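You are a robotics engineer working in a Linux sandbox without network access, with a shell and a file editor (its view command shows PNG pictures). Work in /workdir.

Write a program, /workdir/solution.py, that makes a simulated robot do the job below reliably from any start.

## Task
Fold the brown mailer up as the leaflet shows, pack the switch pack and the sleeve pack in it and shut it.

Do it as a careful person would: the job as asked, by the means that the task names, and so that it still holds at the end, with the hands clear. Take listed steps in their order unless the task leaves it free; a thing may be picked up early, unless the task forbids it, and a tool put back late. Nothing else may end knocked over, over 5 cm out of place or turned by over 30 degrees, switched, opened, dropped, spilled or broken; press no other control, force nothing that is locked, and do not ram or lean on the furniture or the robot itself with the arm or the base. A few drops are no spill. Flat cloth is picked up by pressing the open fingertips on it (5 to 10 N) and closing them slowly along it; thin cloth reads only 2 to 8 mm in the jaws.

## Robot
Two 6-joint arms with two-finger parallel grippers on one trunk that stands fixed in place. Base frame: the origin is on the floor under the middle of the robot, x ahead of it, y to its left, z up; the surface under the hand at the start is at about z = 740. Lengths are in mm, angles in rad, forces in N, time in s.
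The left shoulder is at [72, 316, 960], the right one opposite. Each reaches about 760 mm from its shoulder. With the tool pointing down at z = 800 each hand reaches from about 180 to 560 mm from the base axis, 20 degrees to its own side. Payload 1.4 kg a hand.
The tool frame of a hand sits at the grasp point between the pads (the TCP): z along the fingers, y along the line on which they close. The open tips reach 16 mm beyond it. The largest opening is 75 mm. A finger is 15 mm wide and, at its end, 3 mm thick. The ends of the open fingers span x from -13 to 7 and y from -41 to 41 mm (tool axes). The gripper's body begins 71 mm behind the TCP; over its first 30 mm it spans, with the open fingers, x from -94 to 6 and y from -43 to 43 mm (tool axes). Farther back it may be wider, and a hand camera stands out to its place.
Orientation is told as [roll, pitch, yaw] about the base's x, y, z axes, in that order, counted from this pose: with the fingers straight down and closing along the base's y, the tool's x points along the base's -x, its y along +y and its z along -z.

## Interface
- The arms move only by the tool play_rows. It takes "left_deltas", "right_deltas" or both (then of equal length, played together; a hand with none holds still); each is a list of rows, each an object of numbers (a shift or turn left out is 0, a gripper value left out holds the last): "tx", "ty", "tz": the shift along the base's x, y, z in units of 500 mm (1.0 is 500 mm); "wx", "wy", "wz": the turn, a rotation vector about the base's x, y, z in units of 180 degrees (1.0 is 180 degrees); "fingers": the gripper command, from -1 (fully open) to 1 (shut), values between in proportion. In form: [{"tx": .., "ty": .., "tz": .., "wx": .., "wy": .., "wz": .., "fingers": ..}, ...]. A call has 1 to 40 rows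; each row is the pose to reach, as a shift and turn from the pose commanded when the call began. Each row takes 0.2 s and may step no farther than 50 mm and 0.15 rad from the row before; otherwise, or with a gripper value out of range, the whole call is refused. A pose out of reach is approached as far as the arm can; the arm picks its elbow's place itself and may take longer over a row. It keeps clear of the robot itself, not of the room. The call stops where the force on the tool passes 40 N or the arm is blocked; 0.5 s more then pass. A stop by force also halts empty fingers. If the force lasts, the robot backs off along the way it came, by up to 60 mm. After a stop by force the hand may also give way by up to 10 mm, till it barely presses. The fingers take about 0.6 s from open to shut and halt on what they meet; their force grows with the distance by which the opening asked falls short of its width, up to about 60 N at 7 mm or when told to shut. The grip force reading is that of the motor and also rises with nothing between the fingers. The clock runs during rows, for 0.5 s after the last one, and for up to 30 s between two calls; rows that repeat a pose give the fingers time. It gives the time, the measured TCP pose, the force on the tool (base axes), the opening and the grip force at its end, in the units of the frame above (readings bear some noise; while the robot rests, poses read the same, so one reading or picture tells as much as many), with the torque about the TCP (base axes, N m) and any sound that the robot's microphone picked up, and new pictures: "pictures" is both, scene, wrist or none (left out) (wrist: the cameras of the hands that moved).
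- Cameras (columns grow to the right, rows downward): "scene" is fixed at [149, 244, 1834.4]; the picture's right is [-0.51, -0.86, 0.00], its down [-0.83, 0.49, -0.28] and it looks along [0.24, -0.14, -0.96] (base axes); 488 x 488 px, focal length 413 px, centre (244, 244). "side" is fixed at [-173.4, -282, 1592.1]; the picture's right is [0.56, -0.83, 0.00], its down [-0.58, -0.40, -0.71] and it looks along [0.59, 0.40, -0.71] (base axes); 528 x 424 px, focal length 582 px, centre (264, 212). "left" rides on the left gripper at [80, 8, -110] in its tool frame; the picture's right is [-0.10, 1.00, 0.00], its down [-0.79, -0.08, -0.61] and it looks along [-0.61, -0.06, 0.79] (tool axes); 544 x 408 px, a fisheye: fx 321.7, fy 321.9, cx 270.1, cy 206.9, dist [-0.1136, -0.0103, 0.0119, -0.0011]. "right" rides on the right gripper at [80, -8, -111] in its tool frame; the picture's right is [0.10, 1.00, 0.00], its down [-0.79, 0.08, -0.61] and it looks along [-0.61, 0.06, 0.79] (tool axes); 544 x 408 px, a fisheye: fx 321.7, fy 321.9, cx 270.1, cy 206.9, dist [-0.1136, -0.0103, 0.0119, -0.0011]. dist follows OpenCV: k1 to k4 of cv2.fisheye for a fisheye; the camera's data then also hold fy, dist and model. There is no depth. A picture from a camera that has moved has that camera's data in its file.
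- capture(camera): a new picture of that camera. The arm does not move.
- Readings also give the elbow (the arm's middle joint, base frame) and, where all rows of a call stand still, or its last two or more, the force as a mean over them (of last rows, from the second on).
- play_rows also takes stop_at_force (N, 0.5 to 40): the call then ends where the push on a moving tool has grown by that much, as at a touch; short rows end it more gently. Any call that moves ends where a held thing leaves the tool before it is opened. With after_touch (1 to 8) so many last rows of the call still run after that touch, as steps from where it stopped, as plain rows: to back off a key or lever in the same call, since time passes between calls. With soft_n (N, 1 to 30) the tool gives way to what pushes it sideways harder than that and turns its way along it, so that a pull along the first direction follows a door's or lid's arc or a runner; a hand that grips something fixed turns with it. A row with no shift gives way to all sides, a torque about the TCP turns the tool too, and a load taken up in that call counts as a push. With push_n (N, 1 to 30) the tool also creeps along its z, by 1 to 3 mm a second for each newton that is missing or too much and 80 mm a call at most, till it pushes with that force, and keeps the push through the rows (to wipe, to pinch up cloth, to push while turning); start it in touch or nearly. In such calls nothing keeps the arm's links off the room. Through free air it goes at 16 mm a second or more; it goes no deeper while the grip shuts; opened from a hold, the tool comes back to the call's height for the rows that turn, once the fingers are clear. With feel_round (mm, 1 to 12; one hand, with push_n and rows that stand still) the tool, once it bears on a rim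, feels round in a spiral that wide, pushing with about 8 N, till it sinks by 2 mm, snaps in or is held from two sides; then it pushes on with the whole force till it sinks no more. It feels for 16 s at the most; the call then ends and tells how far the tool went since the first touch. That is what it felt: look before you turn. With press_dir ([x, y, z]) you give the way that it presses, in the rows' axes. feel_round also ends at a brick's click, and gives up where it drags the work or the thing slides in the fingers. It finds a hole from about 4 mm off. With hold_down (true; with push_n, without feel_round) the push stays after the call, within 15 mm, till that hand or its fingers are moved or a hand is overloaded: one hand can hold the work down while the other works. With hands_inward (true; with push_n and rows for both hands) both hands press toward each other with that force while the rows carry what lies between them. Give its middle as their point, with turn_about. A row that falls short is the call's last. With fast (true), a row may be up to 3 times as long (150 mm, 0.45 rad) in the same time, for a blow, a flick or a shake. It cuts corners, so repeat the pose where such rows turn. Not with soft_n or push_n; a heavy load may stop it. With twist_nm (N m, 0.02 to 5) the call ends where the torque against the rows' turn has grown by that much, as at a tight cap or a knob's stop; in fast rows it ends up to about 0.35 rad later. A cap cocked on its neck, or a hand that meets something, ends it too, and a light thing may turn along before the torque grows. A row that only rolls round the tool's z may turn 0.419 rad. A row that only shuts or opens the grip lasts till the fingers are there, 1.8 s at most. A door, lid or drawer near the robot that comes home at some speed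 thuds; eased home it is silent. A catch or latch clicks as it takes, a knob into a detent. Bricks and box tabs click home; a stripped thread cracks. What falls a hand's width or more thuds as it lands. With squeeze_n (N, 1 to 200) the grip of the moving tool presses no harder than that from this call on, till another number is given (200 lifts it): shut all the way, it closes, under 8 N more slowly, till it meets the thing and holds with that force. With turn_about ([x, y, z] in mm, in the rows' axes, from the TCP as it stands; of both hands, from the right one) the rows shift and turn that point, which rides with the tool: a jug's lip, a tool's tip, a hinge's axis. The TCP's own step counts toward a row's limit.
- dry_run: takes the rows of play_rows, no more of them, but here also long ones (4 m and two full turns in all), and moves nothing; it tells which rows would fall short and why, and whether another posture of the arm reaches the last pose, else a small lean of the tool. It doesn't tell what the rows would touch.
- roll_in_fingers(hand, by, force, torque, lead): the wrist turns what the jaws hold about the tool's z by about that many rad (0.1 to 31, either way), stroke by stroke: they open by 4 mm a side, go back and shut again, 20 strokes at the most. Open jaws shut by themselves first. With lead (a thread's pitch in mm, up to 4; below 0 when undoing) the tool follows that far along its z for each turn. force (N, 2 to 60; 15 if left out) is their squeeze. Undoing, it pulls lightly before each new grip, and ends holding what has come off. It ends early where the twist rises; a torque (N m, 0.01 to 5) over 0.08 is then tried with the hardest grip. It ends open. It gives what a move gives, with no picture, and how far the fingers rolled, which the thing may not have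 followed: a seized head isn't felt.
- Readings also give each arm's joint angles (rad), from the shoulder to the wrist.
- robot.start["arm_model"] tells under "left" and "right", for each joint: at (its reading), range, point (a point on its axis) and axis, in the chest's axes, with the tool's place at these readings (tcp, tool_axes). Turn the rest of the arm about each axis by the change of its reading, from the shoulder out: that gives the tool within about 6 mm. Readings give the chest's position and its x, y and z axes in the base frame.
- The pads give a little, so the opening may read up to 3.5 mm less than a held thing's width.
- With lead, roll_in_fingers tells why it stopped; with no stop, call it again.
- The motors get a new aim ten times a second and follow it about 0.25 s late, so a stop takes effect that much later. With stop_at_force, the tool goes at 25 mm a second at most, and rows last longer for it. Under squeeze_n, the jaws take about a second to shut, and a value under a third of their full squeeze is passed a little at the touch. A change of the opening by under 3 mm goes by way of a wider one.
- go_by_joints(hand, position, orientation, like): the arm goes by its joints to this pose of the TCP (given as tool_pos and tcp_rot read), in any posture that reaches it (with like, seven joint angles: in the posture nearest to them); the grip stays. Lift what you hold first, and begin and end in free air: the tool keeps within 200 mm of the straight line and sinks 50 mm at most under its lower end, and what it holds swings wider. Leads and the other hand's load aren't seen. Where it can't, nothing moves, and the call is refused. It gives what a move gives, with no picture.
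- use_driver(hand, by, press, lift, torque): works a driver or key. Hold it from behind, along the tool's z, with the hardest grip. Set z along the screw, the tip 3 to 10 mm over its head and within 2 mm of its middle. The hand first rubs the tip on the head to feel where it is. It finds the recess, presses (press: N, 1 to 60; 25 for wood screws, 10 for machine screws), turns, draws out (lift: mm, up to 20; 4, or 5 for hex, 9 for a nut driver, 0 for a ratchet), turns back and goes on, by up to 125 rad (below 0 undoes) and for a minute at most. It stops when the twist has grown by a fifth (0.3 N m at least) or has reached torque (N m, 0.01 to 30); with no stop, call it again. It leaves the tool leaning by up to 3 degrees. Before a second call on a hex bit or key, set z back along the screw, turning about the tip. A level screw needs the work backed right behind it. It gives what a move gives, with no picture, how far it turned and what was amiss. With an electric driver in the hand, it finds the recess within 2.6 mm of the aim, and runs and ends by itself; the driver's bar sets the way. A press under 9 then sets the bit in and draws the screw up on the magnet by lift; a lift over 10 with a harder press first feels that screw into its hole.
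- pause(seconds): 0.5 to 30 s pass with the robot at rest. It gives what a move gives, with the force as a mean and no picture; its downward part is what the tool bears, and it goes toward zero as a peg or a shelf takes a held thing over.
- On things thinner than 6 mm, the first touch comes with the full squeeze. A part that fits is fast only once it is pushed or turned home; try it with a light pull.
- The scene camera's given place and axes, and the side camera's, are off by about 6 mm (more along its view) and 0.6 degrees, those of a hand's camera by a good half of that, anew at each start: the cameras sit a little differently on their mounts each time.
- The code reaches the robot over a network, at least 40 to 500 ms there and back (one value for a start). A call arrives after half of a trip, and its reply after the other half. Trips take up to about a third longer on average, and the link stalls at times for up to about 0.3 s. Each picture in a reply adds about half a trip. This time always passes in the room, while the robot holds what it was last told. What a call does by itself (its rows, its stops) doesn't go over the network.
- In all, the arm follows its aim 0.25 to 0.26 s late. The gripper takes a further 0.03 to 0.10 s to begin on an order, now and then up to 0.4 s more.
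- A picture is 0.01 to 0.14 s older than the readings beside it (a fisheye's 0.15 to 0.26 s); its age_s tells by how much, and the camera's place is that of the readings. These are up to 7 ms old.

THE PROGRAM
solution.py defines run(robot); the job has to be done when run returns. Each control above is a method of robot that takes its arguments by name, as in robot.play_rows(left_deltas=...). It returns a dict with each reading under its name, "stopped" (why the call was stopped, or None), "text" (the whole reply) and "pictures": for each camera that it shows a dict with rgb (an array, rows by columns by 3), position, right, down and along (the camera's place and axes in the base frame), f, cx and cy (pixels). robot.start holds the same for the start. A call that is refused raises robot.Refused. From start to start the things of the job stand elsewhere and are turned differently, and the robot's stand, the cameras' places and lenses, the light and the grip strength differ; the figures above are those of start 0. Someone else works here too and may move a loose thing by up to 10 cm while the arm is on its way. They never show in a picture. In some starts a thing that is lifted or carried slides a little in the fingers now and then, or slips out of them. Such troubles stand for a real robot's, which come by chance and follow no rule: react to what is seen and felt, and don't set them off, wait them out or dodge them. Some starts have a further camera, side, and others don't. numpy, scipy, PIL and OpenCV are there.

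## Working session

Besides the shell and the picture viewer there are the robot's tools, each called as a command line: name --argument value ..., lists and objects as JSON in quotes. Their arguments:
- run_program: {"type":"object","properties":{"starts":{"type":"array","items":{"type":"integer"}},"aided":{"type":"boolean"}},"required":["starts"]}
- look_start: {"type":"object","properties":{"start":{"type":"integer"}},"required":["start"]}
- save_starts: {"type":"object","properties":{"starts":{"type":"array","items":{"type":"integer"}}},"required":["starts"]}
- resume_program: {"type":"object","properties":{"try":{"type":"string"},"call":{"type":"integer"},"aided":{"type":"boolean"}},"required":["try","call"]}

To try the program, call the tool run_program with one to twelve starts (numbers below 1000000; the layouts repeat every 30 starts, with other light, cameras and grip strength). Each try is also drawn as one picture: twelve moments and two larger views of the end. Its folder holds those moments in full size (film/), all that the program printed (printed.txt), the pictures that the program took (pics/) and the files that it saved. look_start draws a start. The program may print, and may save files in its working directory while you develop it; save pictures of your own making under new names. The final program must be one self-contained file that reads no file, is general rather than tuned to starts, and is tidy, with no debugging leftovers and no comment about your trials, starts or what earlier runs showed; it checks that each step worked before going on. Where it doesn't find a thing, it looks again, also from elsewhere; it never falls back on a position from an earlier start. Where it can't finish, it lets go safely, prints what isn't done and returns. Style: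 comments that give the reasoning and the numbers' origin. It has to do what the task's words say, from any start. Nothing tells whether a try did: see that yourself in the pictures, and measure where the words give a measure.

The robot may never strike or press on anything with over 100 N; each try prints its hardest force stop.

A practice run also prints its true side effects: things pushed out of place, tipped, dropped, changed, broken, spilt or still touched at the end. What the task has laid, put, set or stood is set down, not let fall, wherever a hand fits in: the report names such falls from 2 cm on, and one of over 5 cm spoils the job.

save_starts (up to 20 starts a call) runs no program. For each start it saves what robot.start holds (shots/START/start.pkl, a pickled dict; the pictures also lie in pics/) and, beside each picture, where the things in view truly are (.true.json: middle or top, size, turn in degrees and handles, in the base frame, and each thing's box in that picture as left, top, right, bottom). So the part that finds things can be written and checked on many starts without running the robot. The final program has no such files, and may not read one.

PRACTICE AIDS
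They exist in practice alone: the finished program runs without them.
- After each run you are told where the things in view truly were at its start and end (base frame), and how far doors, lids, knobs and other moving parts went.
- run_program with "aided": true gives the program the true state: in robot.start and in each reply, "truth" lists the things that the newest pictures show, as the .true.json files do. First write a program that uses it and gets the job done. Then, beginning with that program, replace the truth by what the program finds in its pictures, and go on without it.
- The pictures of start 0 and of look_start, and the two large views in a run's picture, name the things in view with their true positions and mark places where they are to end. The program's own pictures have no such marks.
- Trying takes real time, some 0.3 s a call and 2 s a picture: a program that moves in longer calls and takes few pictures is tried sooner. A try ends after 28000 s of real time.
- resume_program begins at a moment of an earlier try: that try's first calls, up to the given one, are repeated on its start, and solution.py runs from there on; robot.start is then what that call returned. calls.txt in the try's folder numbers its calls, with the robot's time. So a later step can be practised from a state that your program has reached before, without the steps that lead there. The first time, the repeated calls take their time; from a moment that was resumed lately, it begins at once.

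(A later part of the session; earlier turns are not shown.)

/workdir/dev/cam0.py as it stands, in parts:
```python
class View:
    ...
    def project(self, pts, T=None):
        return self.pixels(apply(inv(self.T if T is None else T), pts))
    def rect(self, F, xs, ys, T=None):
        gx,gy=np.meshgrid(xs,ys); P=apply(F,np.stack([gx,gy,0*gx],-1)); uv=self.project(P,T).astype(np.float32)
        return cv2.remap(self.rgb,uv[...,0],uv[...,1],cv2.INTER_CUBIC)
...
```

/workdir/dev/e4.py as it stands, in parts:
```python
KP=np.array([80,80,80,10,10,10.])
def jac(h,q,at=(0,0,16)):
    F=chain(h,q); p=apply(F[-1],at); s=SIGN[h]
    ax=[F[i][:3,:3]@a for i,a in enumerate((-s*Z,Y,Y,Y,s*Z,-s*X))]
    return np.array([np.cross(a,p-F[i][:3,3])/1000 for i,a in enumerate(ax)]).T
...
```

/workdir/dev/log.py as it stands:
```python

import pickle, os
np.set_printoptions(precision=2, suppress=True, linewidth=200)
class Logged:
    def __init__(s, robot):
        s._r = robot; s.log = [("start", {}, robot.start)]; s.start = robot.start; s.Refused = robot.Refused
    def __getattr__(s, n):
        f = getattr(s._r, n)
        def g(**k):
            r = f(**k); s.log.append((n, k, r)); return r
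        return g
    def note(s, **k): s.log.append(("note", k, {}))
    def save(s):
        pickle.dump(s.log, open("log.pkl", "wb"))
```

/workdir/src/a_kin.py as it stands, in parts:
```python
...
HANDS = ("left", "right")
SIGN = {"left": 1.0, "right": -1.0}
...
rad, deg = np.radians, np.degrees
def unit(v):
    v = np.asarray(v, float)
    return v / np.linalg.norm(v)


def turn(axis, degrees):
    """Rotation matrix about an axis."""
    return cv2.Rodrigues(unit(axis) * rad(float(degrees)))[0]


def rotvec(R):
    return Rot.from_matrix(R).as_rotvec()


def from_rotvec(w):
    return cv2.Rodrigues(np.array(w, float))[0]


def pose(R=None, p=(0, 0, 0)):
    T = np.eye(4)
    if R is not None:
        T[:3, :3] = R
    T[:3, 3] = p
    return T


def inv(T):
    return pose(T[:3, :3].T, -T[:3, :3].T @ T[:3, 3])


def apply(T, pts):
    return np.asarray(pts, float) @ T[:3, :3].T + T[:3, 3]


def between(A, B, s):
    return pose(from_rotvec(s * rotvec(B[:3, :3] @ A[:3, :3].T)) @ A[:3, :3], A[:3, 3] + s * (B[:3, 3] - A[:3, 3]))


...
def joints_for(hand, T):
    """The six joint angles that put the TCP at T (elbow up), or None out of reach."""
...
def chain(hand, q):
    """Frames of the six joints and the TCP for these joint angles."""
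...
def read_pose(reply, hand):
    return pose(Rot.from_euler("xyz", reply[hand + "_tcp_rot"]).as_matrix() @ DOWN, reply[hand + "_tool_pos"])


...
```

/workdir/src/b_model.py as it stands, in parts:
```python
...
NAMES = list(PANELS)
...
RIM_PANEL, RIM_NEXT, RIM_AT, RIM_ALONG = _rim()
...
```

View /workdir/dev/a.png

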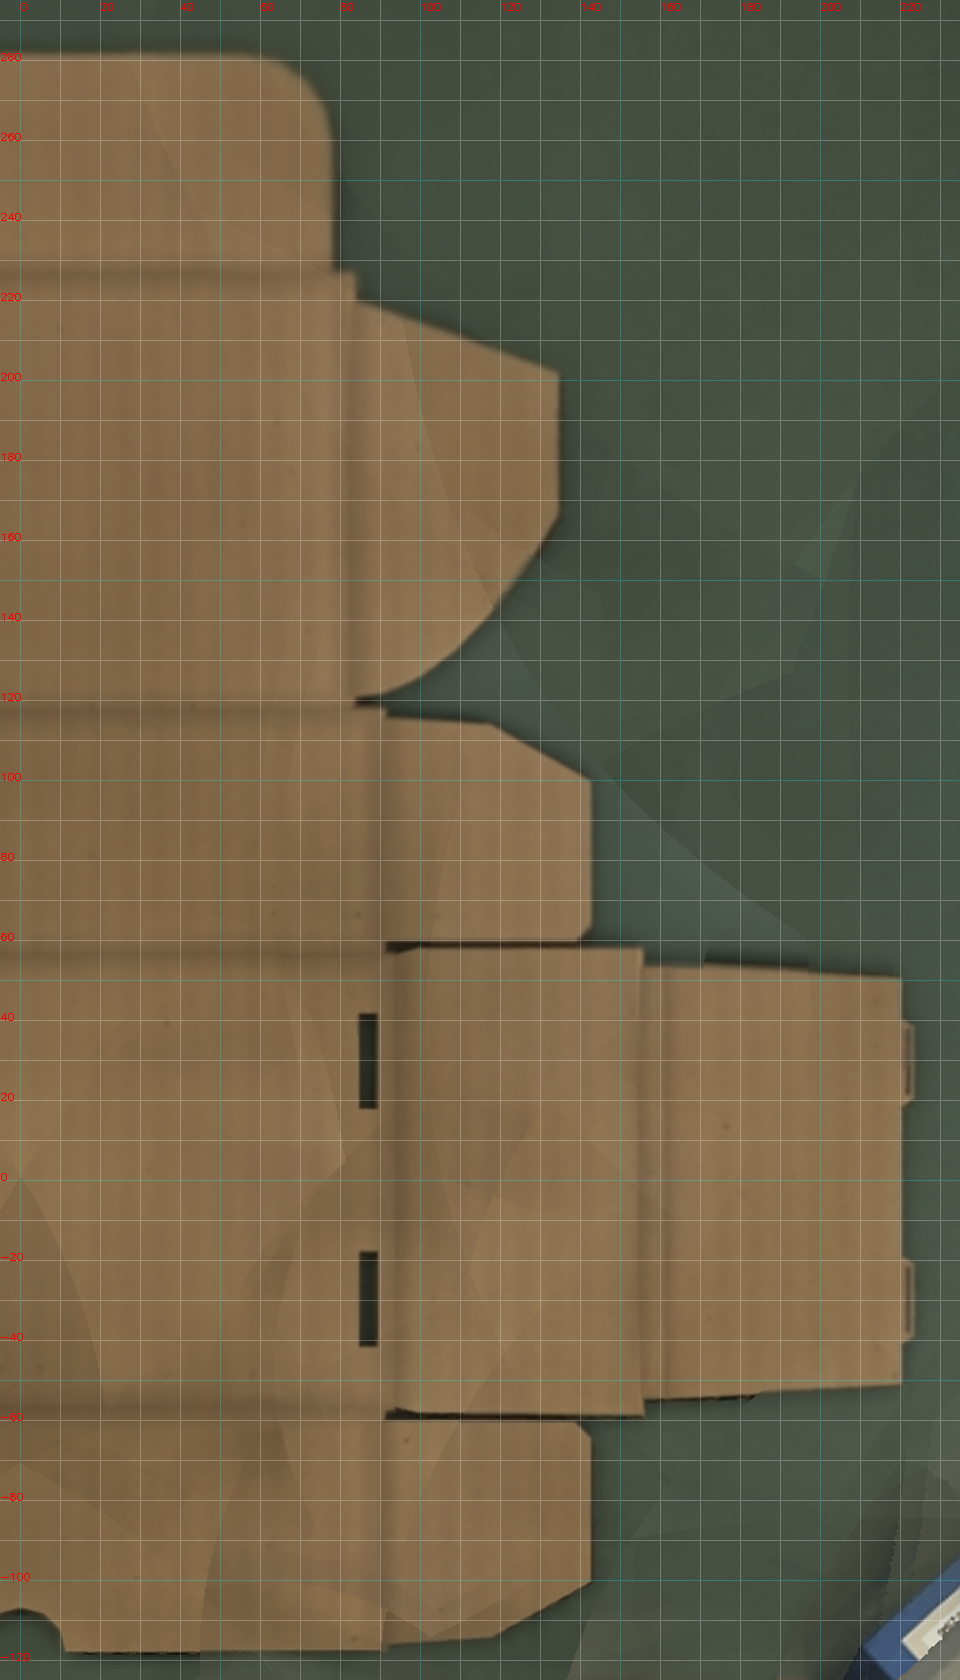

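```bash
cd /workdir; cat > dev/t5.py <<'E'
exec(open('/workdir/dev/fit0.py').read()); exec(open('/workdir/dev/e4.py').read())
D=pickle.load(open('dev/cal.pkl','rb'))
import collections
acc=collections.defaultdict(list)
for e in D:
    if e.get('good',0)>.85:
        for i,r,m in zip(e['idx'],e['res'],e['mm']):
            if abs(m)<1.5: acc[(NAMES[RIM_PANEL[i]].rstrip('LR'),abs(round(RIM_ALONG[i,1],2)),round(-RIM_ALONG[i,0],2))].append(r*m)
print({f"{k[0]}{k[1]},{k[2]}":round(float(np.median(v)),1) for k,v in acc.items() if abs(np.median(v))>.25})
def grav(h,q):
    F=chain(h,q); s=SIGN[h]; ax=[F[i][:3,:3]@a for i,a in enumerate((-s*Z,Y,Y,Y,s*Z,-s*X))]
    ms=((1,1.47,(0,0,132)),(2,.98,(120,0,55)),(3,.47,(60,0,50)),(4,.40,(0,0,0)),(5,.7,(70,0,0)))
    return np.array([sum(np.cross(apply(F[k],c)-F[j][:3,3],(0,0,-9.81e-3*m))@ax[j] for k,m,c in ms if k>=j) for j in range(6)])
for st in (2,18,26):
  for h in HANDS:
    E=[e for e in D if e['st']==st and e['h']==h and e.get('good',0)>.85]
    for e in E:
        e['g']=grav(h,e['q']); e['tau']=e['g']+jac(h,e['q']).T@(0,0,e['F']*.8)
        # finer true pose from all pivots
        A=[];B=[]
        ref={'left inner wall':(-191.1,0),'right inner wall':(191.1,0),'left wall top':(-157.8,0),'right wall top':(157.8,0),'left outer wall':(-124,0),'right outer wall':(124,0),'lid':(0,172.4),'back wall':(0,87),'front wall':(0,-86.8),'':(0,0),'left back ear':(-114.9,85.7),'right back ear':(114.9,85.7),'left front ear':(-114.9,-85.7),'right front ear':(114.9,-85.7)}
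        for t in e['truth']:
            if t['name'].startswith('brown mailer') and t['name'][13:] in ref: A.append(ref[t['name'][13:]]); B.append(t['centre'][:2])
        A=np.array(A)@(1,1j);B=np.array(B)@(1,1j); a=np.angle(((B-B.mean())*np.conj(A-A.mean())).sum()); c=B.mean()-A.mean()*np.exp(1j*a)
        if len(A)>3: M=pose(turn(Z,deg(a)),(c.real,c.imag,741.5)); e['cam']=M@inv(e['M'])@e['cam']; e['M']=M
    def res(x,E,mode,raw=False):
        out=[]
        for e in E:
            dq=rad(x[:6])+(rad(x[12:18])*np.tanh(e['tau']/.05) if mode&1 else 0)+(rad(x[18:24])*e['tau']*np.array([.1,.1,.1,1,1,1]) if mode&2 else 0)+(x[24:30]*.01*(e['q']-(0,.5,1.7,.5,1.57,0)) if mode&4 else 0)
            mount=inv(e['T'])@e['cam0']@pose(from_rotvec(rad(x[9:12])),x[6:9])
            B=pose(None,(60,SIGN[h]*300,920)); B=B@pose(from_rotvec(rad(x[33:36])),x[30:33])@inv(B) if mode&8 else np.eye(4)
            Tt=B@chain(h,e['q']+dq)[-1]@inv(chain(h,e['q'])[-1])@e['T']; To=e['cam']@inv(mount)
            d=np.r_[To[:3,3]-Tt[:3,3],deg(rotvec(To[:3,:3]@Tt[:3,:3].T))]
            out.append(d if raw else d/(.7,.7,.7,.25,.25,.25))
        return np.array(out) if raw else np.r_[np.ravel(out),x/3]
    print(st,h,len(E),'raw mean',res(np.zeros(36),E,0,True).mean(0),'std',res(np.zeros(36),E,0,True).std(0))
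    for mode in (0,3,15):
        x=optimize.least_squares(res,np.zeros(36),args=(E,mode),loss='soft_l1',max_nfev=8).x
        print('  mode',mode,'std',res(x,E,mode,True).std(0),'off',x[:6],'cam',x[6:12])
        if mode: print('      lash',x[12:18],'flex',x[18:24],*(('gain',x[24:30],'base',x[30:]) if mode>3 else ()))
pickle.dump(D,open('dev/cal2.pkl','wb'))
E
time python3 dev/t5.py
```

```text
{'bear1.0,-0.0': 0.4, 'outer1.0,-0.0': 0.7, 'inner0.37,0.93': 0.4, 'bear0.76,-0.65': -0.7, 'wing0.73,-0.68': -0.3, 'floor1.0,-0.0': -0.3, 'floor0.0,-1.0': -0.5, 'lid1.0,-0.0': 0.7, 'wing0.47,-0.88': -0.7, 'fear0.76,0.65': -0.8, 'fear0.06,-1.0': -0.5, 'inner0.37,-0.93': 0.5, 'bear0.06,1.0': -0.5, 'wing0.2,-0.98': -1.1, 'lid0.0,1.0': 0.5, 'tuck0.71,0.71': -0.5, 'tuck0.26,0.97': -0.4}
2 left 38 raw mean [-3.7  -0.36  2.54 -0.66 -1.96  1.67] std [1.73 2.6  2.02 0.7  0.34 0.2 ]
  mode 0 std [1.6  1.45 1.69 0.27 0.26 0.21] off [ 0.72 -0.57  1.55 -2.5   1.35  1.41] cam [-1.35 -0.12 -6.13 -0.2   0.63 -0.29]
  mode 3 std [1.09 1.28 1.37 0.27 0.24 0.19] off [ 0.71 -1.09  0.9  -2.36  1.39  1.82] cam [-0.91 -1.7  -3.75 -0.11  0.3   0.02]
      lash [ 0.   -1.09  0.9  -0.01  0.23  0.11] flex [-0.    0.98  0.39 -0.09 -0.09  0.01]
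  mode 15 std [1.27 2.34 0.76 0.29 0.29 0.26] off [ 0.3  -0.46  0.64 -1.02  0.69  1.49] cam [-0.33 -0.42 -0.71 -0.25  0.76 -0.46]
      lash [-0.   -0.46  0.64 -0.36  0.2  -0.26] flex [-0.    0.45  0.56 -0.17 -0.   -0.03] gain [ 0.24  0.35 -0.25 -0.09 -0.21  0.03] base [-0.55  0.11 -0.08  0.09 -0.91 -0.3 ]
2 right 40 raw mean [-1.49 -8.67 -0.01 -0.99  0.35 -3.94] std [3.48 4.08 2.81 1.15 0.98 0.38]
  mode 0 std [1.6  1.84 2.17 0.29 0.3  0.33] off [ 0.05  0.54 -0.04  0.3   1.86  2.69] cam [ 0.69  0.31 -8.17 -0.09 -0.71  0.87]
  mode 3 std [0.92 1.91 1.36 0.26 0.25 0.32] off [ 0.01 -0.03 -0.25  0.13  1.88  2.73] cam [ 0.52 -0.2  -7.7  -0.08 -0.68  0.82]
      lash [-0.   -0.03 -0.25 -0.1   0.08 -0.41] flex [-0.    0.35  1.37  0.34 -0.45  1.13]
  mode 15 std [0.96 0.89 0.47 0.12 0.16 0.23] off [ 0.46  0.26  0.25 -0.05  0.88  3.36] cam [ 0.81  0.26 -7.97 -0.07 -0.81  0.86]
      lash [-0.    0.26  0.25  0.09  0.    0.02] flex [ 0.    0.56  0.12  0.37  0.12 -0.89] gain [-1.28 -0.29 -0.03  0.13 -0.49  0.02] base [ 4.37 -1.73 -2.73 -0.16 -1.67  0.46]
18 left 38 raw mean [  8.69  13.28 -14.06   3.32   2.17  -0.64] std [5.74 4.7  5.06 0.87 0.76 0.4 ]
  mode 0 std [2.44 2.75 3.6  0.46 0.56 0.32] off [-1.5   1.6  -1.71  3.17 -0.91 -1.79] cam [ 0.44 -5.41  0.96  0.05 -0.55  0.29]
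  mode 3 std [2.13 2.73 3.32 0.5  0.51 0.32] off [-1.55  0.24 -0.58  2.76 -0.87 -1.83] cam [ 0.04 -7.18  3.66 -0.07 -0.37  0.41]
      lash [-0.    0.24 -0.21 -0.36  0.15  0.18] flex [-0.    0.51 -0.86  0.93  0.21 -0.22]
  mode 15 std [1.77 1.74 2.98 0.45 0.42 0.25] off [-0.21  1.06 -0.83  2.6  -1.81 -1.37] cam [ 0.41 -5.08  0.28  0.09 -0.39  0.05]
      lash [-0.    1.06 -0.12 -0.13  0.23  0.16] flex [-0.    0.04 -0.36  0.5  -0.01  0.  ] gain [-2.   -0.2  -0.28 -0.14  0.71 -0.43] base [ 3.71  0.87 -0.5   0.42 -1.53  0.2 ]
18 right 40 raw mean [ 1.01  2.17  0.21  0.13 -1.95  1.22] std [1.83 1.7  2.35 0.33 0.36 0.21]
  mode 0 std [1.32 1.26 1.74 0.28 0.26 0.22] off [ 0.5  -0.79  1.27 -1.59  0.4  -1.21] cam [-0.45 -1.88  0.83 -0.09 -0.45 -0.26]
  mode 3 std [0.99 1.16 1.58 0.25 0.22 0.22] off [ 0.46 -0.62  0.56 -1.78  0.25 -1.15] cam [-0.42 -2.11  1.12  0.01 -0.42 -0.37]
      lash [-0.   -0.62  0.56  0.02  0.05  0.06] flex [0.   0.38 0.4  0.3  0.51 0.2 ]
  mode 15 std [0.77 0.91 0.66 0.12 0.14 0.19] off [ 0.11  0.13  0.08 -1.92 -0.49 -1.59] cam [-0.59 -2.57  0.65 -0.07 -0.43  0.04]
      lash [-0.    0.13  0.08  0.23  0.08 -0.1 ] flex [-0.    0.08  1.07  0.06  0.47 -0.47] gain [-0.38  0.16  0.11 -0.22 -0.16 -0.23] base [-4.09  1.49  1.17 -0.35 -1.07  0.11]
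26 left 39 raw mean [-3.06  1.48  1.02 -3.04  0.47  1.82] std [2.2  2.02 2.8  0.42 0.63 0.78]
  mode 0 std [2.23 1.65 1.69 0.32 0.31 0.27] off [-1.09 -0.47  2.04 -2.63 -2.7   1.95] cam [-0.7   1.65 -3.05 -0.31  0.19  0.47]
  mode 3 std [1.91 1.56 1.82 0.32 0.39 0.28] off [-1.1  -0.67  0.89 -1.8  -2.74  1.81] cam [-0.85  0.3  -1.97 -0.32  0.3   0.39]
      lash [ 0.   -0.67  0.89 -0.43  0.14  0.1 ] flex [-0.    0.56  0.57  0.   -0.28  0.02]
  mode 15 std [1.64 1.15 1.63 0.26 0.38 0.21] off [-0.53  0.03  0.3  -2.53 -3.26  1.75] cam [-0.73 -0.29 -0.64 -0.35  0.38  0.19]
      lash [0.   0.03 0.3  0.72 0.15 0.03] flex [ 0.    0.08  0.64  0.13 -0.62  0.01] gain [-0.15 -0.16 -0.62 -0.51 -0.98 -0.13] base [-4.06  2.92 -0.01  0.25 -0.63  0.53]
26 right 39 raw mean [ 3.47 -4.68 -3.71 -2.25 -0.18  3.89] std [3.83 2.3  2.55 0.77 0.78 0.37]
  mode 0 std [1.33 1.82 1.57 0.23 0.17 0.24] off [ 0.    1.5  -1.6   1.32  0.8  -4.73] cam [-1.12  0.38 -3.08  0.34  0.1   0.59]
  mode 3 std [2.19 2.21 1.11 0.35 0.37 0.29] off [-0.17  0.12 -0.44  0.6   0.65 -3.94] cam [-1.2  -0.   -0.22  0.45  1.02 -0.87]
      lash [-0.    0.12 -0.44  0.37  0.11 -0.19] flex [-0.    0.51 -0.04  0.51 -0.02 -0.01]
  mode 15 std [2.58 2.08 1.28 0.38 0.42 0.22] off [-0.01  0.05 -0.2   0.3   0.44 -1.72] cam [-0.46 -0.01 -0.07  0.44  0.31 -0.66]
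      lash [ 0.    0.05 -0.2   0.29  0.08 -0.09] flex [ 0.    0.44  0.06  0.26 -0.   -0.01] gain [-0.16 -0.06  0.08 -0.03 -0.05  0.09] base [ 0.28  0.01  0.06 -0.47 -0.35 -0.01]
real	0m46.538s
user	0m49.464s
sys	0m0.067s
```

```bash
cd /workdir; cat >> dev/fit0.py <<'E'
def find_tips(v,mount,op):
    grey=v.rgb.astype(np.float32).mean(2); out=[]
    for s in ((1,-1) if op>10 else (0,)):
        p=np.array([5,s*(op/2+1),16.]); a,b=v.project([p,p-(0,0,10)],mount); d=unit(a-b); n=np.array([-d[1],d[0]])
        ts=np.arange(-45,30,.25); ns=np.arange(-30,30,.25)
        g=(a+ts[:,None,None]*d+ns[None,:,None]*n).astype(np.float32); im=cv2.remap(cv2.GaussianBlur(grey,(0,0),.5),g[...,0],g[...,1],cv2.INTER_CUBIC)
        dark=np.percentile(im[:60],20); th=(dark+np.median(im[120:]))/2
        for it in range(2):
            lab=ndimage.label(im<th)[0]; row=lab[20][lab[20]>0]
            if not len(row): return None
            m=lab==np.bincount(row).argmax(); top=np.flatnonzero(m.any(1)).max(); c=np.nonzero(m[max(0,top-16):])[1].mean()
            if top>280 or top<50: return None
            th=(im[top-30,int(c)]+im[top+14,int(c)])/2
        if m[top-16].sum()>50: return None
        out.append(a+ts[top]*d+(ns[0]+c*.25)*n)
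    return np.array(out)
def fix_mount(v,mount,op,tips,y0=1.,z0=16.):
    P=[(5,s*(op/2+y0),z0) for s in (1,-1)]
    o=optimize.least_squares(lambda x:(v.project(P,mount@pose(None,x))-tips).ravel(),np.zeros(3)); return o.x,o.fun
E
cat > dev/t6.py <<'E'
exec(open('/workdir/dev/fit0.py').read())
for h in HANDS:
  xs=[];ms=[]
  for s in range(30):
    r=pickle.load(open(f'shots/{s}/start.pkl','rb')); v=View(r['pictures'][h]); mount=inv(read_pose(r,h))@v.T; op=r[h+'_opening']
    ms.append(np.r_[mount[:3,3],mount[:3,2],v.f[0],v.rgb.shape[:2],v.dist is None,op])
    t=find_tips(v,mount,75)
    if t is None: continue
    x,f=fix_mount(v,mount,75,t)
    if abs(f).max()<2: xs.append(np.r_[x,f[1]])
  print(h,len(xs),np.mean(xs,0),np.std(xs,0)); print(np.min(ms,0),np.max(ms,0))
D=pickle.load(open('dev/cal2.pkl','rb'))
for st in (2,18,26):
  L=pickle.load(open(f'runs/010_start{st}/log.pkl','rb'))
  for h in HANDS:
    for n,k,r in L:
      if h in r.get('pictures',{}) and r[h+'_opening']>20:
        v=View(r['pictures'][h]); mount=inv(read_pose(r,h))@v.T; op=r[h+'_opening']; t=find_tips(v,mount,op)
        if t is not None:
            x,f=fix_mount(v,mount,op,t); print(st,h,op,x,f[1].round(1),end=' | ')
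            if op>70: good=mount@pose(None,x)
    print('\n touch z',np.array([min(apply(e['cam']@inv(good),[(x,y,16) for x in (-5,5) for y in (-2,2)])[:,2])-743 for e in D if e['st']==st and e['h']==h and e['F'] and 'cam' in e]).round(1))
    print(' tilt x',np.array([e['T'][2,0] for e in D if e['st']==st and e['h']==h and e['F'] and 'cam' in e]).round(1))
    for e in D:
        if e['st']==st and e['h']==h: e['mount']=good
pickle.dump(D,open('dev/cal3.pkl','wb'))
E
time python3 dev/t6.py
```

```text
left 18 [ 0.1  -0.32  1.73  0.29] [2.02 2.72 3.21 0.33]
[  79.66    6.88 -111.38   -0.61   -0.06    0.79  321.7   408.    544.      0.     74.6 ] [  81.09    8.52 -110.66   -0.61   -0.06    0.79  321.7   408.    544.      0.     75.3 ]
right 22 [ 0.87  0.2   1.08 -0.02] [2.26 2.02 4.77 0.32]
[  77.89   -9.29 -111.09   -0.61    0.06    0.79  321.7   408.    544.      0.     74.6 ] [  81.46   -6.72 -108.2    -0.61    0.06    0.79  321.7   408.    544.      0.     75.3 ]
2 left 75.1 [ 0.62 -0.84 -1.23] 0.2 | 2 left 75.1 [ 0.59 -1.09 -1.7 ] -0.0 | 2 left 38.2 [ 0.76 -1.21  0.06] 0.1 | 
 touch z [0.7 0.4 1.1 0.7 0.7 0.5 1.  0.7 0.8 0.5]
 tilt x [-0.5 -0.5 -0.5 -0.5 -0.4 -0.4 -0.5 -0.5 -0.4 -0.4]
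2 right 75.0 [-1.43 -0.4  -6.02] -0.3 | 
 touch z [0.5 0.3 0.9 0.7 0.6 0.4 0.5 0.3 1.1 1. ]
 tilt x [-0.6 -0.6 -0.6 -0.6 -0.1 -0.1 -0.1 -0.1 -0.5 -0.5]
18 left 75.1 [ 0.51 -4.85  0.22] 0.4 | 18 left 75.1 [ 0.64 -5.48  0.42] 0.0 | 18 left 38.0 [ 0.57 -5.55  3.35] 0.2 | 
 touch z [ 1.  67.6 36.1 75.3 47.3 55.   0.7 48.8  1.4]
 tilt x [ 0.3 -0.1 -0.1 -0.1 -0.  -0.1 -0.1 -0.1 -0. ]
18 right 74.7 [-1.36 -0.24  1.  ] -0.8 | 
 touch z [-0.  -0.2  0.4  0.1 -0.  -0.3 -0.  -0.2  0.3 -0. ]
 tilt x [-0.3 -0.3 -0.3 -0.3 -0.3 -0.3 -0.5 -0.5 -0.3 -0.2]
26 left 75.1 [1.57 0.11 1.57] 0.9 | 26 left 38.2 [ 1.32 -0.53  2.98] 0.3 | 
 touch z [ 0.6 -0.8  0.4  0.1  0.4  0.1  0.   0.   0.2 -0. ]
 tilt x [-0.6 -0.6 -0.2 -0.2 -0.5 -0.5 -0.1 -0.1 -0.3 -0.3]
26 right 74.8 [-0.59 -1.86  0.17] -0.2 | 26 right 38.1 [ 10.24  12.74 -91.02] 3.5 | 
 touch z [1.3 1.1 1.1 1.  1.1 0.9 1.1 0.9 1.4 1.2]
 tilt x [-0.3 -0.3 -0.2 -0.2 -0.1 -0.1 -0.2 -0.2 -0.6 -0.6]
real	0m1.590s
user	0m1.439s
sys	0m0.242s
```

```bash
cd /workdir; cat > dev/t7.py <<'E'
exec(open('/workdir/dev/fit0.py').read()); exec(open('/workdir/dev/e4.py').read())
D=pickle.load(open('dev/cal3.pkl','rb'))
for st in (2,18,26):
  L=pickle.load(open(f'runs/010_start{st}/log.pkl','rb'))
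  for i,(n,k,r) in enumerate(L):
    for l in r.get('text','').split('\n'):
        if l and not l.startswith(('t:','left_','right_','chest','truth','taken')) and 'joints allow' not in l: print(st,i,l[:300])
  for h in HANDS:
    E=[e for e in D if e['st']==st and e['h']==h]
    if st==18 and h=='left': print([(e['i'],int(np.linalg.norm(e['T'][:3,3]-e['cmd'][:3,3]))) for e in E][:30]); continue
    A=[];B=[]
    for a,e in zip(E,E[1:]):
        if e['F'] or a['F']: continue
        qc=joints_for(h,e['cmd']); qp=joints_for(h,between(a['cmd'],e['cmd'],.8))
        if qp is None: continue
        A.append(deg(qc-qp)); B.append(deg(qc-e['q']))
    A=np.array(A);B=np.array(B)
    print(st,h,' '.join("J%d +%.2f(%.2f) %.2f(%.2f)"%(j+1,B[A[:,j]>1,j].mean(),B[A[:,j]>1,j].std(),B[A[:,j]<-1,j].mean(),B[A[:,j]<-1,j].std()) for j in range(6)))
    print('   F',[(e['F'],np.round(e['f']).astype(int).tolist()) for e in E if e['F']][:6])
    r=np.array([np.r_[KP*(joints_for(h,e['cmd'])-e['q']), -(jac(h,e['q'],(0,0,0)).T@e['f']+np.array([chain(h,e['q'])[i][:3,:3]@a for i,a in enumerate((-SIGN[h]*Z,Y,Y,Y,SIGN[h]*Z,-SIGN[h]*X))])@e['tq'])] for e in E])
    print('   slope',np.array([np.polyfit(r[:,j],r[:,6+j],1) for j in range(6)]).T.ravel(),'res',(r[:,:6]-r[:,6:]).std(0))
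E
time python3 dev/t7.py
```

```text
2 left J1 +0.31(0.09) -0.27(0.09) J2 +0.70(0.18) -0.77(0.12) J3 +0.36(0.28) -0.65(0.28) J4 +0.36(0.25) -0.43(0.26) J5 +0.53(0.19) -0.42(0.15) J6 +0.38(0.18) -0.52(0.12)
   F [(5, [-1, 2, 8]), (15, [-2, 1, 17]), (5, [-3, 3, 8]), (15, [-2, 2, 17]), (5, [-1, 0, 7]), (15, [-1, 2, 17])]
   slope [ 0.38  0.67  0.9   0.33  0.76  0.57 -0.04  0.06  0.07 -0.06 -0.01  0.01] res [0.4  1.23 0.65 0.72 0.17 0.1 ]
2 right J1 +0.22(0.06) -0.29(0.04) J2 +0.85(0.32) -0.87(0.14) J3 +0.35(0.20) -0.62(0.51) J4 +0.33(0.40) -0.44(0.23) J5 +0.41(0.16) -0.51(0.14) J6 +0.39(0.11) -0.36(0.16)
   F [(5, [-6, -4, 11]), (15, [-6, -3, 21]), (5, [-6, -3, 10]), (15, [-2, -1, 19]), (5, [-2, -2, 6]), (15, [-1, -2, 15])]
   slope [ 0.5   0.65  0.95  0.46  0.98  1.09  0.01 -0.02  0.01 -0.16  0.02 -0.03] res [0.32 1.41 0.7  0.8  0.14 0.12]
18 32 left hand out of reach, approached as far as the arm can: row 4 (row 4: the arm can't take that pose from this posture; short by 2.0 mm and 0.052 rad)
18 42 stops so far: 1
18 42 stopped in row 16 (left hand): the arm was blocked (hand on something outside); the commanded pose is now the measured one
18 44 stops so far: 1
18 46 left hand out of reach, approached as far as the arm can: row 5 (row 5: the arm is stretched; short by 7.0 mm and 0.052 rad)
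18 46 stops so far: 1
18 48 stops so far: 1
18 50 stops so far: 1
18 52 stops so far: 1
18 54 stops so far: 1
18 56 stops so far: 1
18 58 stops so far: 1
18 60 stops so far: 1
18 62 stops so far: 1
18 64 left hand out of reach, approached as far as the arm can: row 5 (row 5: joint 6 at its end (1 is at the shoulder); short by 3.0 mm and 0.035 rad)
18 64 stops so far: 1
18 66 stops so far: 1
18 68 stops so far: 1
18 70 stops so far: 1
18 72 stops so far: 1
18 74 stops so far: 1
18 76 stops so far: 1
18 78 stops so far: 1
18 80 stops so far: 1
18 82 stops so far: 1
18 84 left hand out of reach, approached as far as the arm can: row 8 (row 8: joint 6 at its end (1 is at the shoulder); short by 5.0 mm and 0.157 rad)
18 84 stops so far: 1
18 86 stops so far: 1
18 88 stops so far: 1
18 90 stops so far: 1
18 92 stops so far: 1
18 94 stops so far: 1
18 96 stops so far: 1
18 98 stops so far: 1
18 100 stops so far: 1
18 102 stops so far: 1
18 104 stops so far: 1
18 106 stops so far: 1
18 108 stops so far: 1
18 110 stops so far: 1
18 112 stops so far: 1
18 114 stops so far: 1
18 116 stops so far: 1
18 118 stops so far: 1
18 120 stops so far: 1
18 122 stops so far: 1
18 124 stops so far: 1
18 126 stops so far: 1
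18 128 stops so far: 1
18 130 stops so far: 1
18 132 stops so far: 1
18 134 stops so far: 1
18 136 stops so far: 1
18 138 stops so far: 1
18 140 stops so far: 1
18 142 stops so far: 1
18 144 stops so far: 1
18 146 stops so far: 1
18 148 stops so far: 1
18 150 stops so far: 1
18 152 stops so far: 1
18 154 stops so far: 1
18 156 stops so far: 1
18 158 stops so far: 1
18 160 left hand out of reach, approached as far as the arm can: row 15 (row 15: joint 4 at its end (1 is at the shoulder); short by 2.0 mm and 0.087 rad)
18 160 stops so far: 1
18 162 stops so far: 1
18 164 stops so far: 1
18 166 left hand out of reach, approached as far as the arm can: row 22 (row 22: joint 6 at its end (1 is at the shoulder); short by 6.0 mm and 0.122 rad)
18 166 stops so far: 1
18 168 stops so far: 1
18 170 stops so far: 1
18 172 stops so far: 1
18 174 stops so far: 1
18 176 stops so far: 1
18 178 stops so far: 1
18 180 stops so far: 1
18 182 stops so far: 1
18 184 stops so far: 1
18 186 stops so far: 1
18 188 stops so far: 1
18 190 stops so far: 1
18 192 stops so far: 1
18 194 stops so far: 1
18 196 stops so far: 1
18 197 stops so far: 1
18 198 stops so far: 1
18 199 stops so far: 1
18 201 stops so far: 1
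18 203 stops so far: 1
18 205 stops so far: 1
18 207 stops so far: 1
18 209 stops so far: 1
18 211 stops so far: 1
18 213 stops so far: 1
18 215 stops so far: 1
18 217 stops so far: 1
18 219 stops so far: 1
18 221 stops so far: 1
18 223 stops so far: 1
18 225 stops so far: 1
18 227 stops so far: 1
18 229 stops so far: 1
18 231 stops so far: 1
18 233 stops so far: 1
18 235 stops so far: 1
18 237 stops so far: 1
18 239 stops so far: 1
18 241 stops so far: 1
18 243 stops so far: 1
18 245 stops so far: 1
18 247 stops so far: 1
18 249 stops so far: 1
18 251 stops so far: 1
18 253 stops so far: 1
18 255 stops so far: 1
18 257 stops so far: 1
18 259 stops so far: 1
18 261 stops so far: 1
18 263 stops so far: 1
18 265 stops so far: 1
18 267 stops so far: 1
18 269 stops so far: 1
18 271 stops so far: 1
18 273 stops so far: 1
18 275 stops so far: 1
18 277 stops so far: 1
18 279 stops so far: 1
18 281 stops so far: 1
18 283 stops so far: 1
18 285 stops so far: 1
18 287 stops so far: 1
18 289 stops so far: 1
18 291 stops so far: 1
18 293 stops so far: 1
18 295 stops so far: 1
18 297 stops so far: 1
18 299 stops so far: 1
18 301 stops so far: 1
18 303 stops so far: 1
18 305 stops so far: 1
18 307 stops so far: 1
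18 309 stops so far: 1
18 311 stops so far: 1
18 313 stops so far: 1
18 315 stops so far: 1
18 317 stops so far: 1
18 319 stops so far: 1
18 321 stops so far: 1
18 323 stops so far: 1
18 325 stops so far: 1
18 327 stops so far: 1
18 329 stops so far: 1
18 331 stops so far: 1
18 333 stops so far: 1
18 335 stops so far: 1
18 337 stops so far: 1
18 339 stops so far: 1
18 341 stops so far: 1
18 343 stops so far: 1
18 345 stops so far: 1
18 347 stops so far: 1
18 349 stops so far: 1
18 351 stops so far: 1
18 353 stops so far: 1
18 355 stops so far: 1
18 357 stops so far: 1
18 359 stops so far: 1
18 361 stops so far: 1
18 363 stops so far: 1
18 365 stops so far: 1
18 367 stops so far: 1
18 369 stops so far: 1
18 371 stops so far: 1
18 373 stops so far: 1
18 375 stops so far: 1
18 377 stops so far: 1
18 379 stops so far: 1
18 381 stops so far: 1
18 383 stops so far: 1
18 385 stops so far: 1
18 387 stops so far: 1
18 389 stops so far: 1
18 390 stops so far: 1
[(8, 7), (10, 9), (12, 5), (14, 3), (16, 3), (18, 4), (20, 3), (22, 3), (24, 4), (26, 4), (28, 4), (30, 3), (32, 65), (34, 70), (36, 65), (38, 60), (40, 89), (42, 162), (44, 145), (46, 166), (48, 150), (50, 153), (52, 151), (54, 151), (56, 153), (58, 158), (60, 152), (62, 157), (64, 93), (66, 95)]
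18 right J1 +0.01(0.13) -0.43(0.21) J2 +0.85(0.87) -0.90(0.32) J3 +0.46(0.42) -0.63(2.29) J4 +-0.00(1.31) -1.13(0.41) J5 +-0.13(0.37) -1.14(0.22) J6 +0.21(0.23) -0.69(0.21)
   F [(5, [-1, 0, 8]), (15, [-2, -2, 17]), (5, [-3, -3, 6]), (15, [-2, 0, 16]), (5, [-1, 0, 7]), (15, [0, -1, 16])]
   slope [ 0.34  0.49  0.35 -0.23  0.79  0.6   0.08  0.07  0.02 -0.12  0.08 -0.01] res [0.38 1.71 1.78 0.84 0.15 0.1 ]
26 left J1 +0.26(0.08) -0.24(0.12) J2 +0.65(0.39) -0.81(0.17) J3 +0.32(0.43) -0.43(0.73) J4 +0.20(0.54) -0.53(0.15) J5 +0.42(0.11) -0.48(0.18) J6 +0.46(0.08) -0.33(0.12)
   F [(5, [-3, 2, 7]), (15, [-3, 1, 17]), (5, [-1, 1, 4]), (15, [-1, 1, 15]), (5, [-4, 1, 7]), (15, [-2, 1, 18])]
   slope [ 0.61  0.6   0.73  0.13  0.89  0.5   0.06  0.15 -0.05 -0.03 -0.01 -0.02] res [0.28 1.17 0.69 0.63 0.15 0.09]
26 right J1 +0.29(0.07) -0.24(0.04) J2 +0.77(0.19) -1.16(0.18) J3 +0.45(0.26) -0.62(0.46) J4 +0.53(0.34) -0.31(0.24) J5 +0.45(0.14) -0.38(0.11) J6 +0.52(0.15) -0.43(0.11)
   F [(5, [-2, 0, 8]), (15, [-1, 0, 18]), (5, [1, 2, 7]), (15, [0, 2, 15]), (5, [1, -1, 6]), (15, [-1, -1, 15])]
   slope [ 0.24  0.65  1.02 -1.08  0.85  0.59  0.01  0.02 -0.02 -0.14 -0.   -0.  ] res [0.37 1.38 0.66 0.8  0.12 0.1 ]
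real	0m1.009s
user	0m1.061s
sys	0m0.140s
```

```bash
cd /workdir; cat > dev/t8.py <<'E'
exec(open('/workdir/dev/fit0.py').read()); exec(open('/workdir/dev/e4.py').read())
from scipy.linalg import block_diag,cho_factor,cho_solve
D=pickle.load(open('dev/cal3.pkl','rb'))
def feats(e):
    h=e['h'];q=e['q'];F=chain(h,q); s=SIGN[h]; p=F[-1][:3,3]; ax=[F[i][:3,:3]@a for i,a in enumerate((-s*Z,Y,Y,Y,s*Z,-s*X))]
    tw=lambda a,o: np.r_[np.cross(a,p-o)*np.pi/180,a]
    ms=((1,1.47,(0,0,132)),(2,.98,(120,0,55)),(3,.47,(60,0,50)),(4,.40,(0,0,0)),(5,.7,(70,0,0)))
    mom=[sum(np.cross(apply(F[k],c)-F[j][:3,3],(0,0,-9.81e-3*m)) for k,m,c in ms if k>=j) for j in range(6)]
    f=np.array(e['f'])*(e['F']>0 and e['f'][2]>4); ext=[np.cross(apply(F[-1],(0,0,16))-F[j][:3,3],f)/1000 for j in range(6)]
    J=[tw(ax[j],F[j][:3,3]) for j in range(6)]; G={}
    qc=joints_for(h,e['cmd']); lag=np.clip(deg(qc-q)/(.27,.8,.55,.42,.45,.42),-1,1)*(np.linalg.norm(e['cmd'][:3,3]-p)<15)
    for j in range(6):
        G['off%d'%j]=[J[j]]; G['flex%d'%j]=[J[j]*((mom[j]+ext[j])@ax[j])]; G['lash%d'%j]=[J[j]*np.tanh(((mom[j]+ext[j])@ax[j])/.05)]; G['dir%d'%j]=[J[j]*lag[j]]
        G['sin%d'%j]=[J[j]*np.sin(q[j]),J[j]*np.cos(q[j])]; G['sin2%d'%j]=[J[j]*np.sin(2*q[j]),J[j]*np.cos(2*q[j])]
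        G['rot%d'%j]=[tw(F[j][:3,k],F[min(5,j+1)][:3,3]) for k in range(3)]; G['tr%d'%j]=[np.r_[F[j][:3,k],0,0,0] for k in range(3)]
        G['bend%d'%j]=[tw(mom[j]+ext[j],F[j][:3,3])]
    G['brot']=[tw(a,F[0][:3,3]) for a in np.eye(3)]; G['btr']=list(np.eye(6)[:3])
    G['trot']=[tw(F[-1][:3,k],p) for k in range(3)]
    To=e['cam']@inv(e['mount']); y=np.r_[To[:3,3]-e['T'][:3,3],deg(rotvec(To[:3,:3]@e['T'][:3,:3].T))]
    Rc=e['cam'][:3,:3]; A=np.array([np.r_[Rc[:,k],0,0,0] for k in range(3)]+[tw(Rc[:,k],e['cam'][:3,3])*deg(.01) for k in range(3)]).T
    return G,y,A@e['C']@A.T*1.0+np.diag([.25,.25,.25,.07,.07,.07])**2
sets=[]
for st in (2,18,26):
  for h in HANDS:
    E=[feats(e) for e in D if e['st']==st and e['h']==h and e.get('good',0)>.85]
    keys=list(E[0][0]); gi=np.array([i for i,k in enumerate(keys) for _ in E[0][0][k]])
    A=np.vstack([np.array([c for k in keys for c in G[k]]).T for G,_,_ in E]); y=np.concatenate([e[1] for e in E]); W=block_diag(*[np.linalg.inv(np.linalg.cholesky(e[2])) for e in E])
    sets.append((A,y,W@A,W@y))
var=np.ones(len(keys))*.3; nz=1
for it in range(150):
    num=np.zeros(len(keys)); den=num.copy(); xs=[]; rs=[]
    for A,y,WA,Wy in sets:
        C=np.linalg.inv(WA.T@WA/nz+np.diag(1/var[gi])); x=C@WA.T@Wy/nz; xs.append(x); rs.append(Wy-WA@x)
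        num+=np.bincount(gi,x*x); den+=np.bincount(gi,1-np.diag(C)/var[gi])
    var=np.maximum(num/np.maximum(den,1e-12),1e-8); nz=(np.concatenate(rs)**2).sum()/(len(np.concatenate(rs))-den.sum())
print('noise',nz**.5,{k:round(float(v**.5),2) for k,v in zip(keys,var) if v>1e-4})
for (A,y,_,_),x in zip(sets,xs): print((y-A@x).reshape(-1,6).std(0),{k:round(float(x[gi==i][0]),2) for i,k in enumerate(keys) if (gi==i).sum()==1 and var[i]>1e-4 and k[:3]!='off'})
E
time python3 dev/t8.py
```

```text
noise 2.0522992139663985 {'dir0': 0.16, 'sin20': 0.14, 'rot0': 0.13, 'off1': 0.48, 'lash1': 0.48, 'dir1': 0.1, 'sin21': 0.08, 'rot1': 0.03, 'tr1': 0.29, 'bend1': 0.04, 'off2': 4.19, 'dir2': 0.07, 'sin2': 4.28, 'sin22': 1.3, 'rot2': 0.05, 'bend2': 0.03, 'off3': 1.54, 'flex3': 0.01, 'lash3': 0.37, 'dir3': 0.04, 'sin23': 0.1, 'rot3': 0.07, 'tr3': 0.27, 'bend3': 0.25, 'off4': 1.66, 'flex4': 0.2, 'lash4': 0.04, 'dir4': 0.1, 'sin4': 0.31, 'rot4': 0.05, 'tr4': 0.2, 'off5': 2.76, 'flex5': 0.35, 'dir5': 0.11, 'sin5': 0.14, 'tr5': 0.99, 'brot': 0.81, 'btr': 4.47, 'trot': 0.25}
[0.37 0.48 0.38 0.11 0.1  0.11] {'dir0': -0.14, 'lash1': 0.18, 'dir1': -0.04, 'bend1': 0.04, 'dir2': -0.02, 'bend2': 0.03, 'flex3': -0.0, 'lash3': 0.03, 'dir3': -0.01, 'bend3': 0.09, 'flex4': 0.07, 'lash4': 0.04, 'dir4': -0.03, 'flex5': -0.13, 'dir5': -0.07}
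[0.61 0.57 0.34 0.12 0.16 0.17] {'dir0': -0.2, 'lash1': 0.05, 'dir1': -0.04, 'bend1': 0.06, 'dir2': -0.02, 'bend2': -0.01, 'flex3': 0.0, 'lash3': 0.18, 'dir3': -0.04, 'bend3': 0.1, 'flex4': 0.03, 'lash4': -0.0, 'dir4': -0.07, 'flex5': -0.14, 'dir5': -0.13}
[1.19 1.07 1.46 0.26 0.31 0.2 ] {'dir0': -0.09, 'lash1': 0.52, 'dir1': -0.18, 'bend1': 0.03, 'dir2': 0.06, 'bend2': 0.01, 'flex3': -0.0, 'lash3': 0.14, 'dir3': -0.02, 'bend3': 0.35, 'flex4': 0.31, 'lash4': 0.02, 'dir4': -0.1, 'flex5': 0.03, 'dir5': -0.14}
[0.5  0.61 0.58 0.13 0.13 0.18] {'dir0': -0.14, 'lash1': -0.06, 'dir1': -0.05, 'bend1': 0.03, 'dir2': -0.04, 'bend2': 0.05, 'flex3': 0.0, 'lash3': 0.19, 'dir3': 0.01, 'bend3': 0.1, 'flex4': 0.09, 'lash4': 0.04, 'dir4': -0.11, 'flex5': -0.33, 'dir5': -0.08}
[0.97 0.77 1.19 0.2  0.19 0.21] {'dir0': -0.18, 'lash1': 0.42, 'dir1': 0.01, 'bend1': -0.01, 'dir2': -0.04, 'bend2': 0.03, 'flex3': 0.0, 'lash3': -0.83, 'dir3': -0.04, 'bend3': 0.38, 'flex4': -0.14, 'lash4': -0.0, 'dir4': -0.1, 'flex5': 0.0, 'dir5': -0.09}
[0.44 0.43 0.54 0.12 0.09 0.15] {'dir0': -0.18, 'lash1': 0.19, 'dir1': -0.13, 'bend1': 0.05, 'dir2': -0.13, 'bend2': -0.0, 'flex3': 0.0, 'lash3': -0.07, 'dir3': -0.02, 'bend3': 0.2, 'flex4': 0.02, 'lash4': 0.01, 'dir4': -0.1, 'flex5': -0.02, 'dir5': -0.08}
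real	0m1.191s
user	0m2.082s
sys	0m0.050s
```

```bash
cd /workdir; cat > dev/t9.py <<'E'
exec(open('/workdir/dev/fit0.py').read())
ims=[]
for s in range(30):
    r=pickle.load(open(f'shots/{s}/start.pkl','rb')); v=View(r['pictures']['scene'])
    xs=np.arange(-700,700,3.6); ys=np.arange(1000,100,-3.6)
    im=v.rect(pose(turn(Z,-90),(0,0,740)),xs,ys)
    for x in (200,400,600,800): im[int((1000-x)/3.6),::3]=255
    for y in (-300,0,300): im[::3,int((700-y)/3.6)]=255
    cv2.putText(im,str(s),(3,14),0,.5,(255,255,0)); ims.append(im)
cv2.imwrite('dev/a.png',np.vstack([np.hstack(ims[i:i+5]) for i in range(0,30,5)])[...,::-1])
E
python3 dev/t9.py
```

```text
(no output)
```

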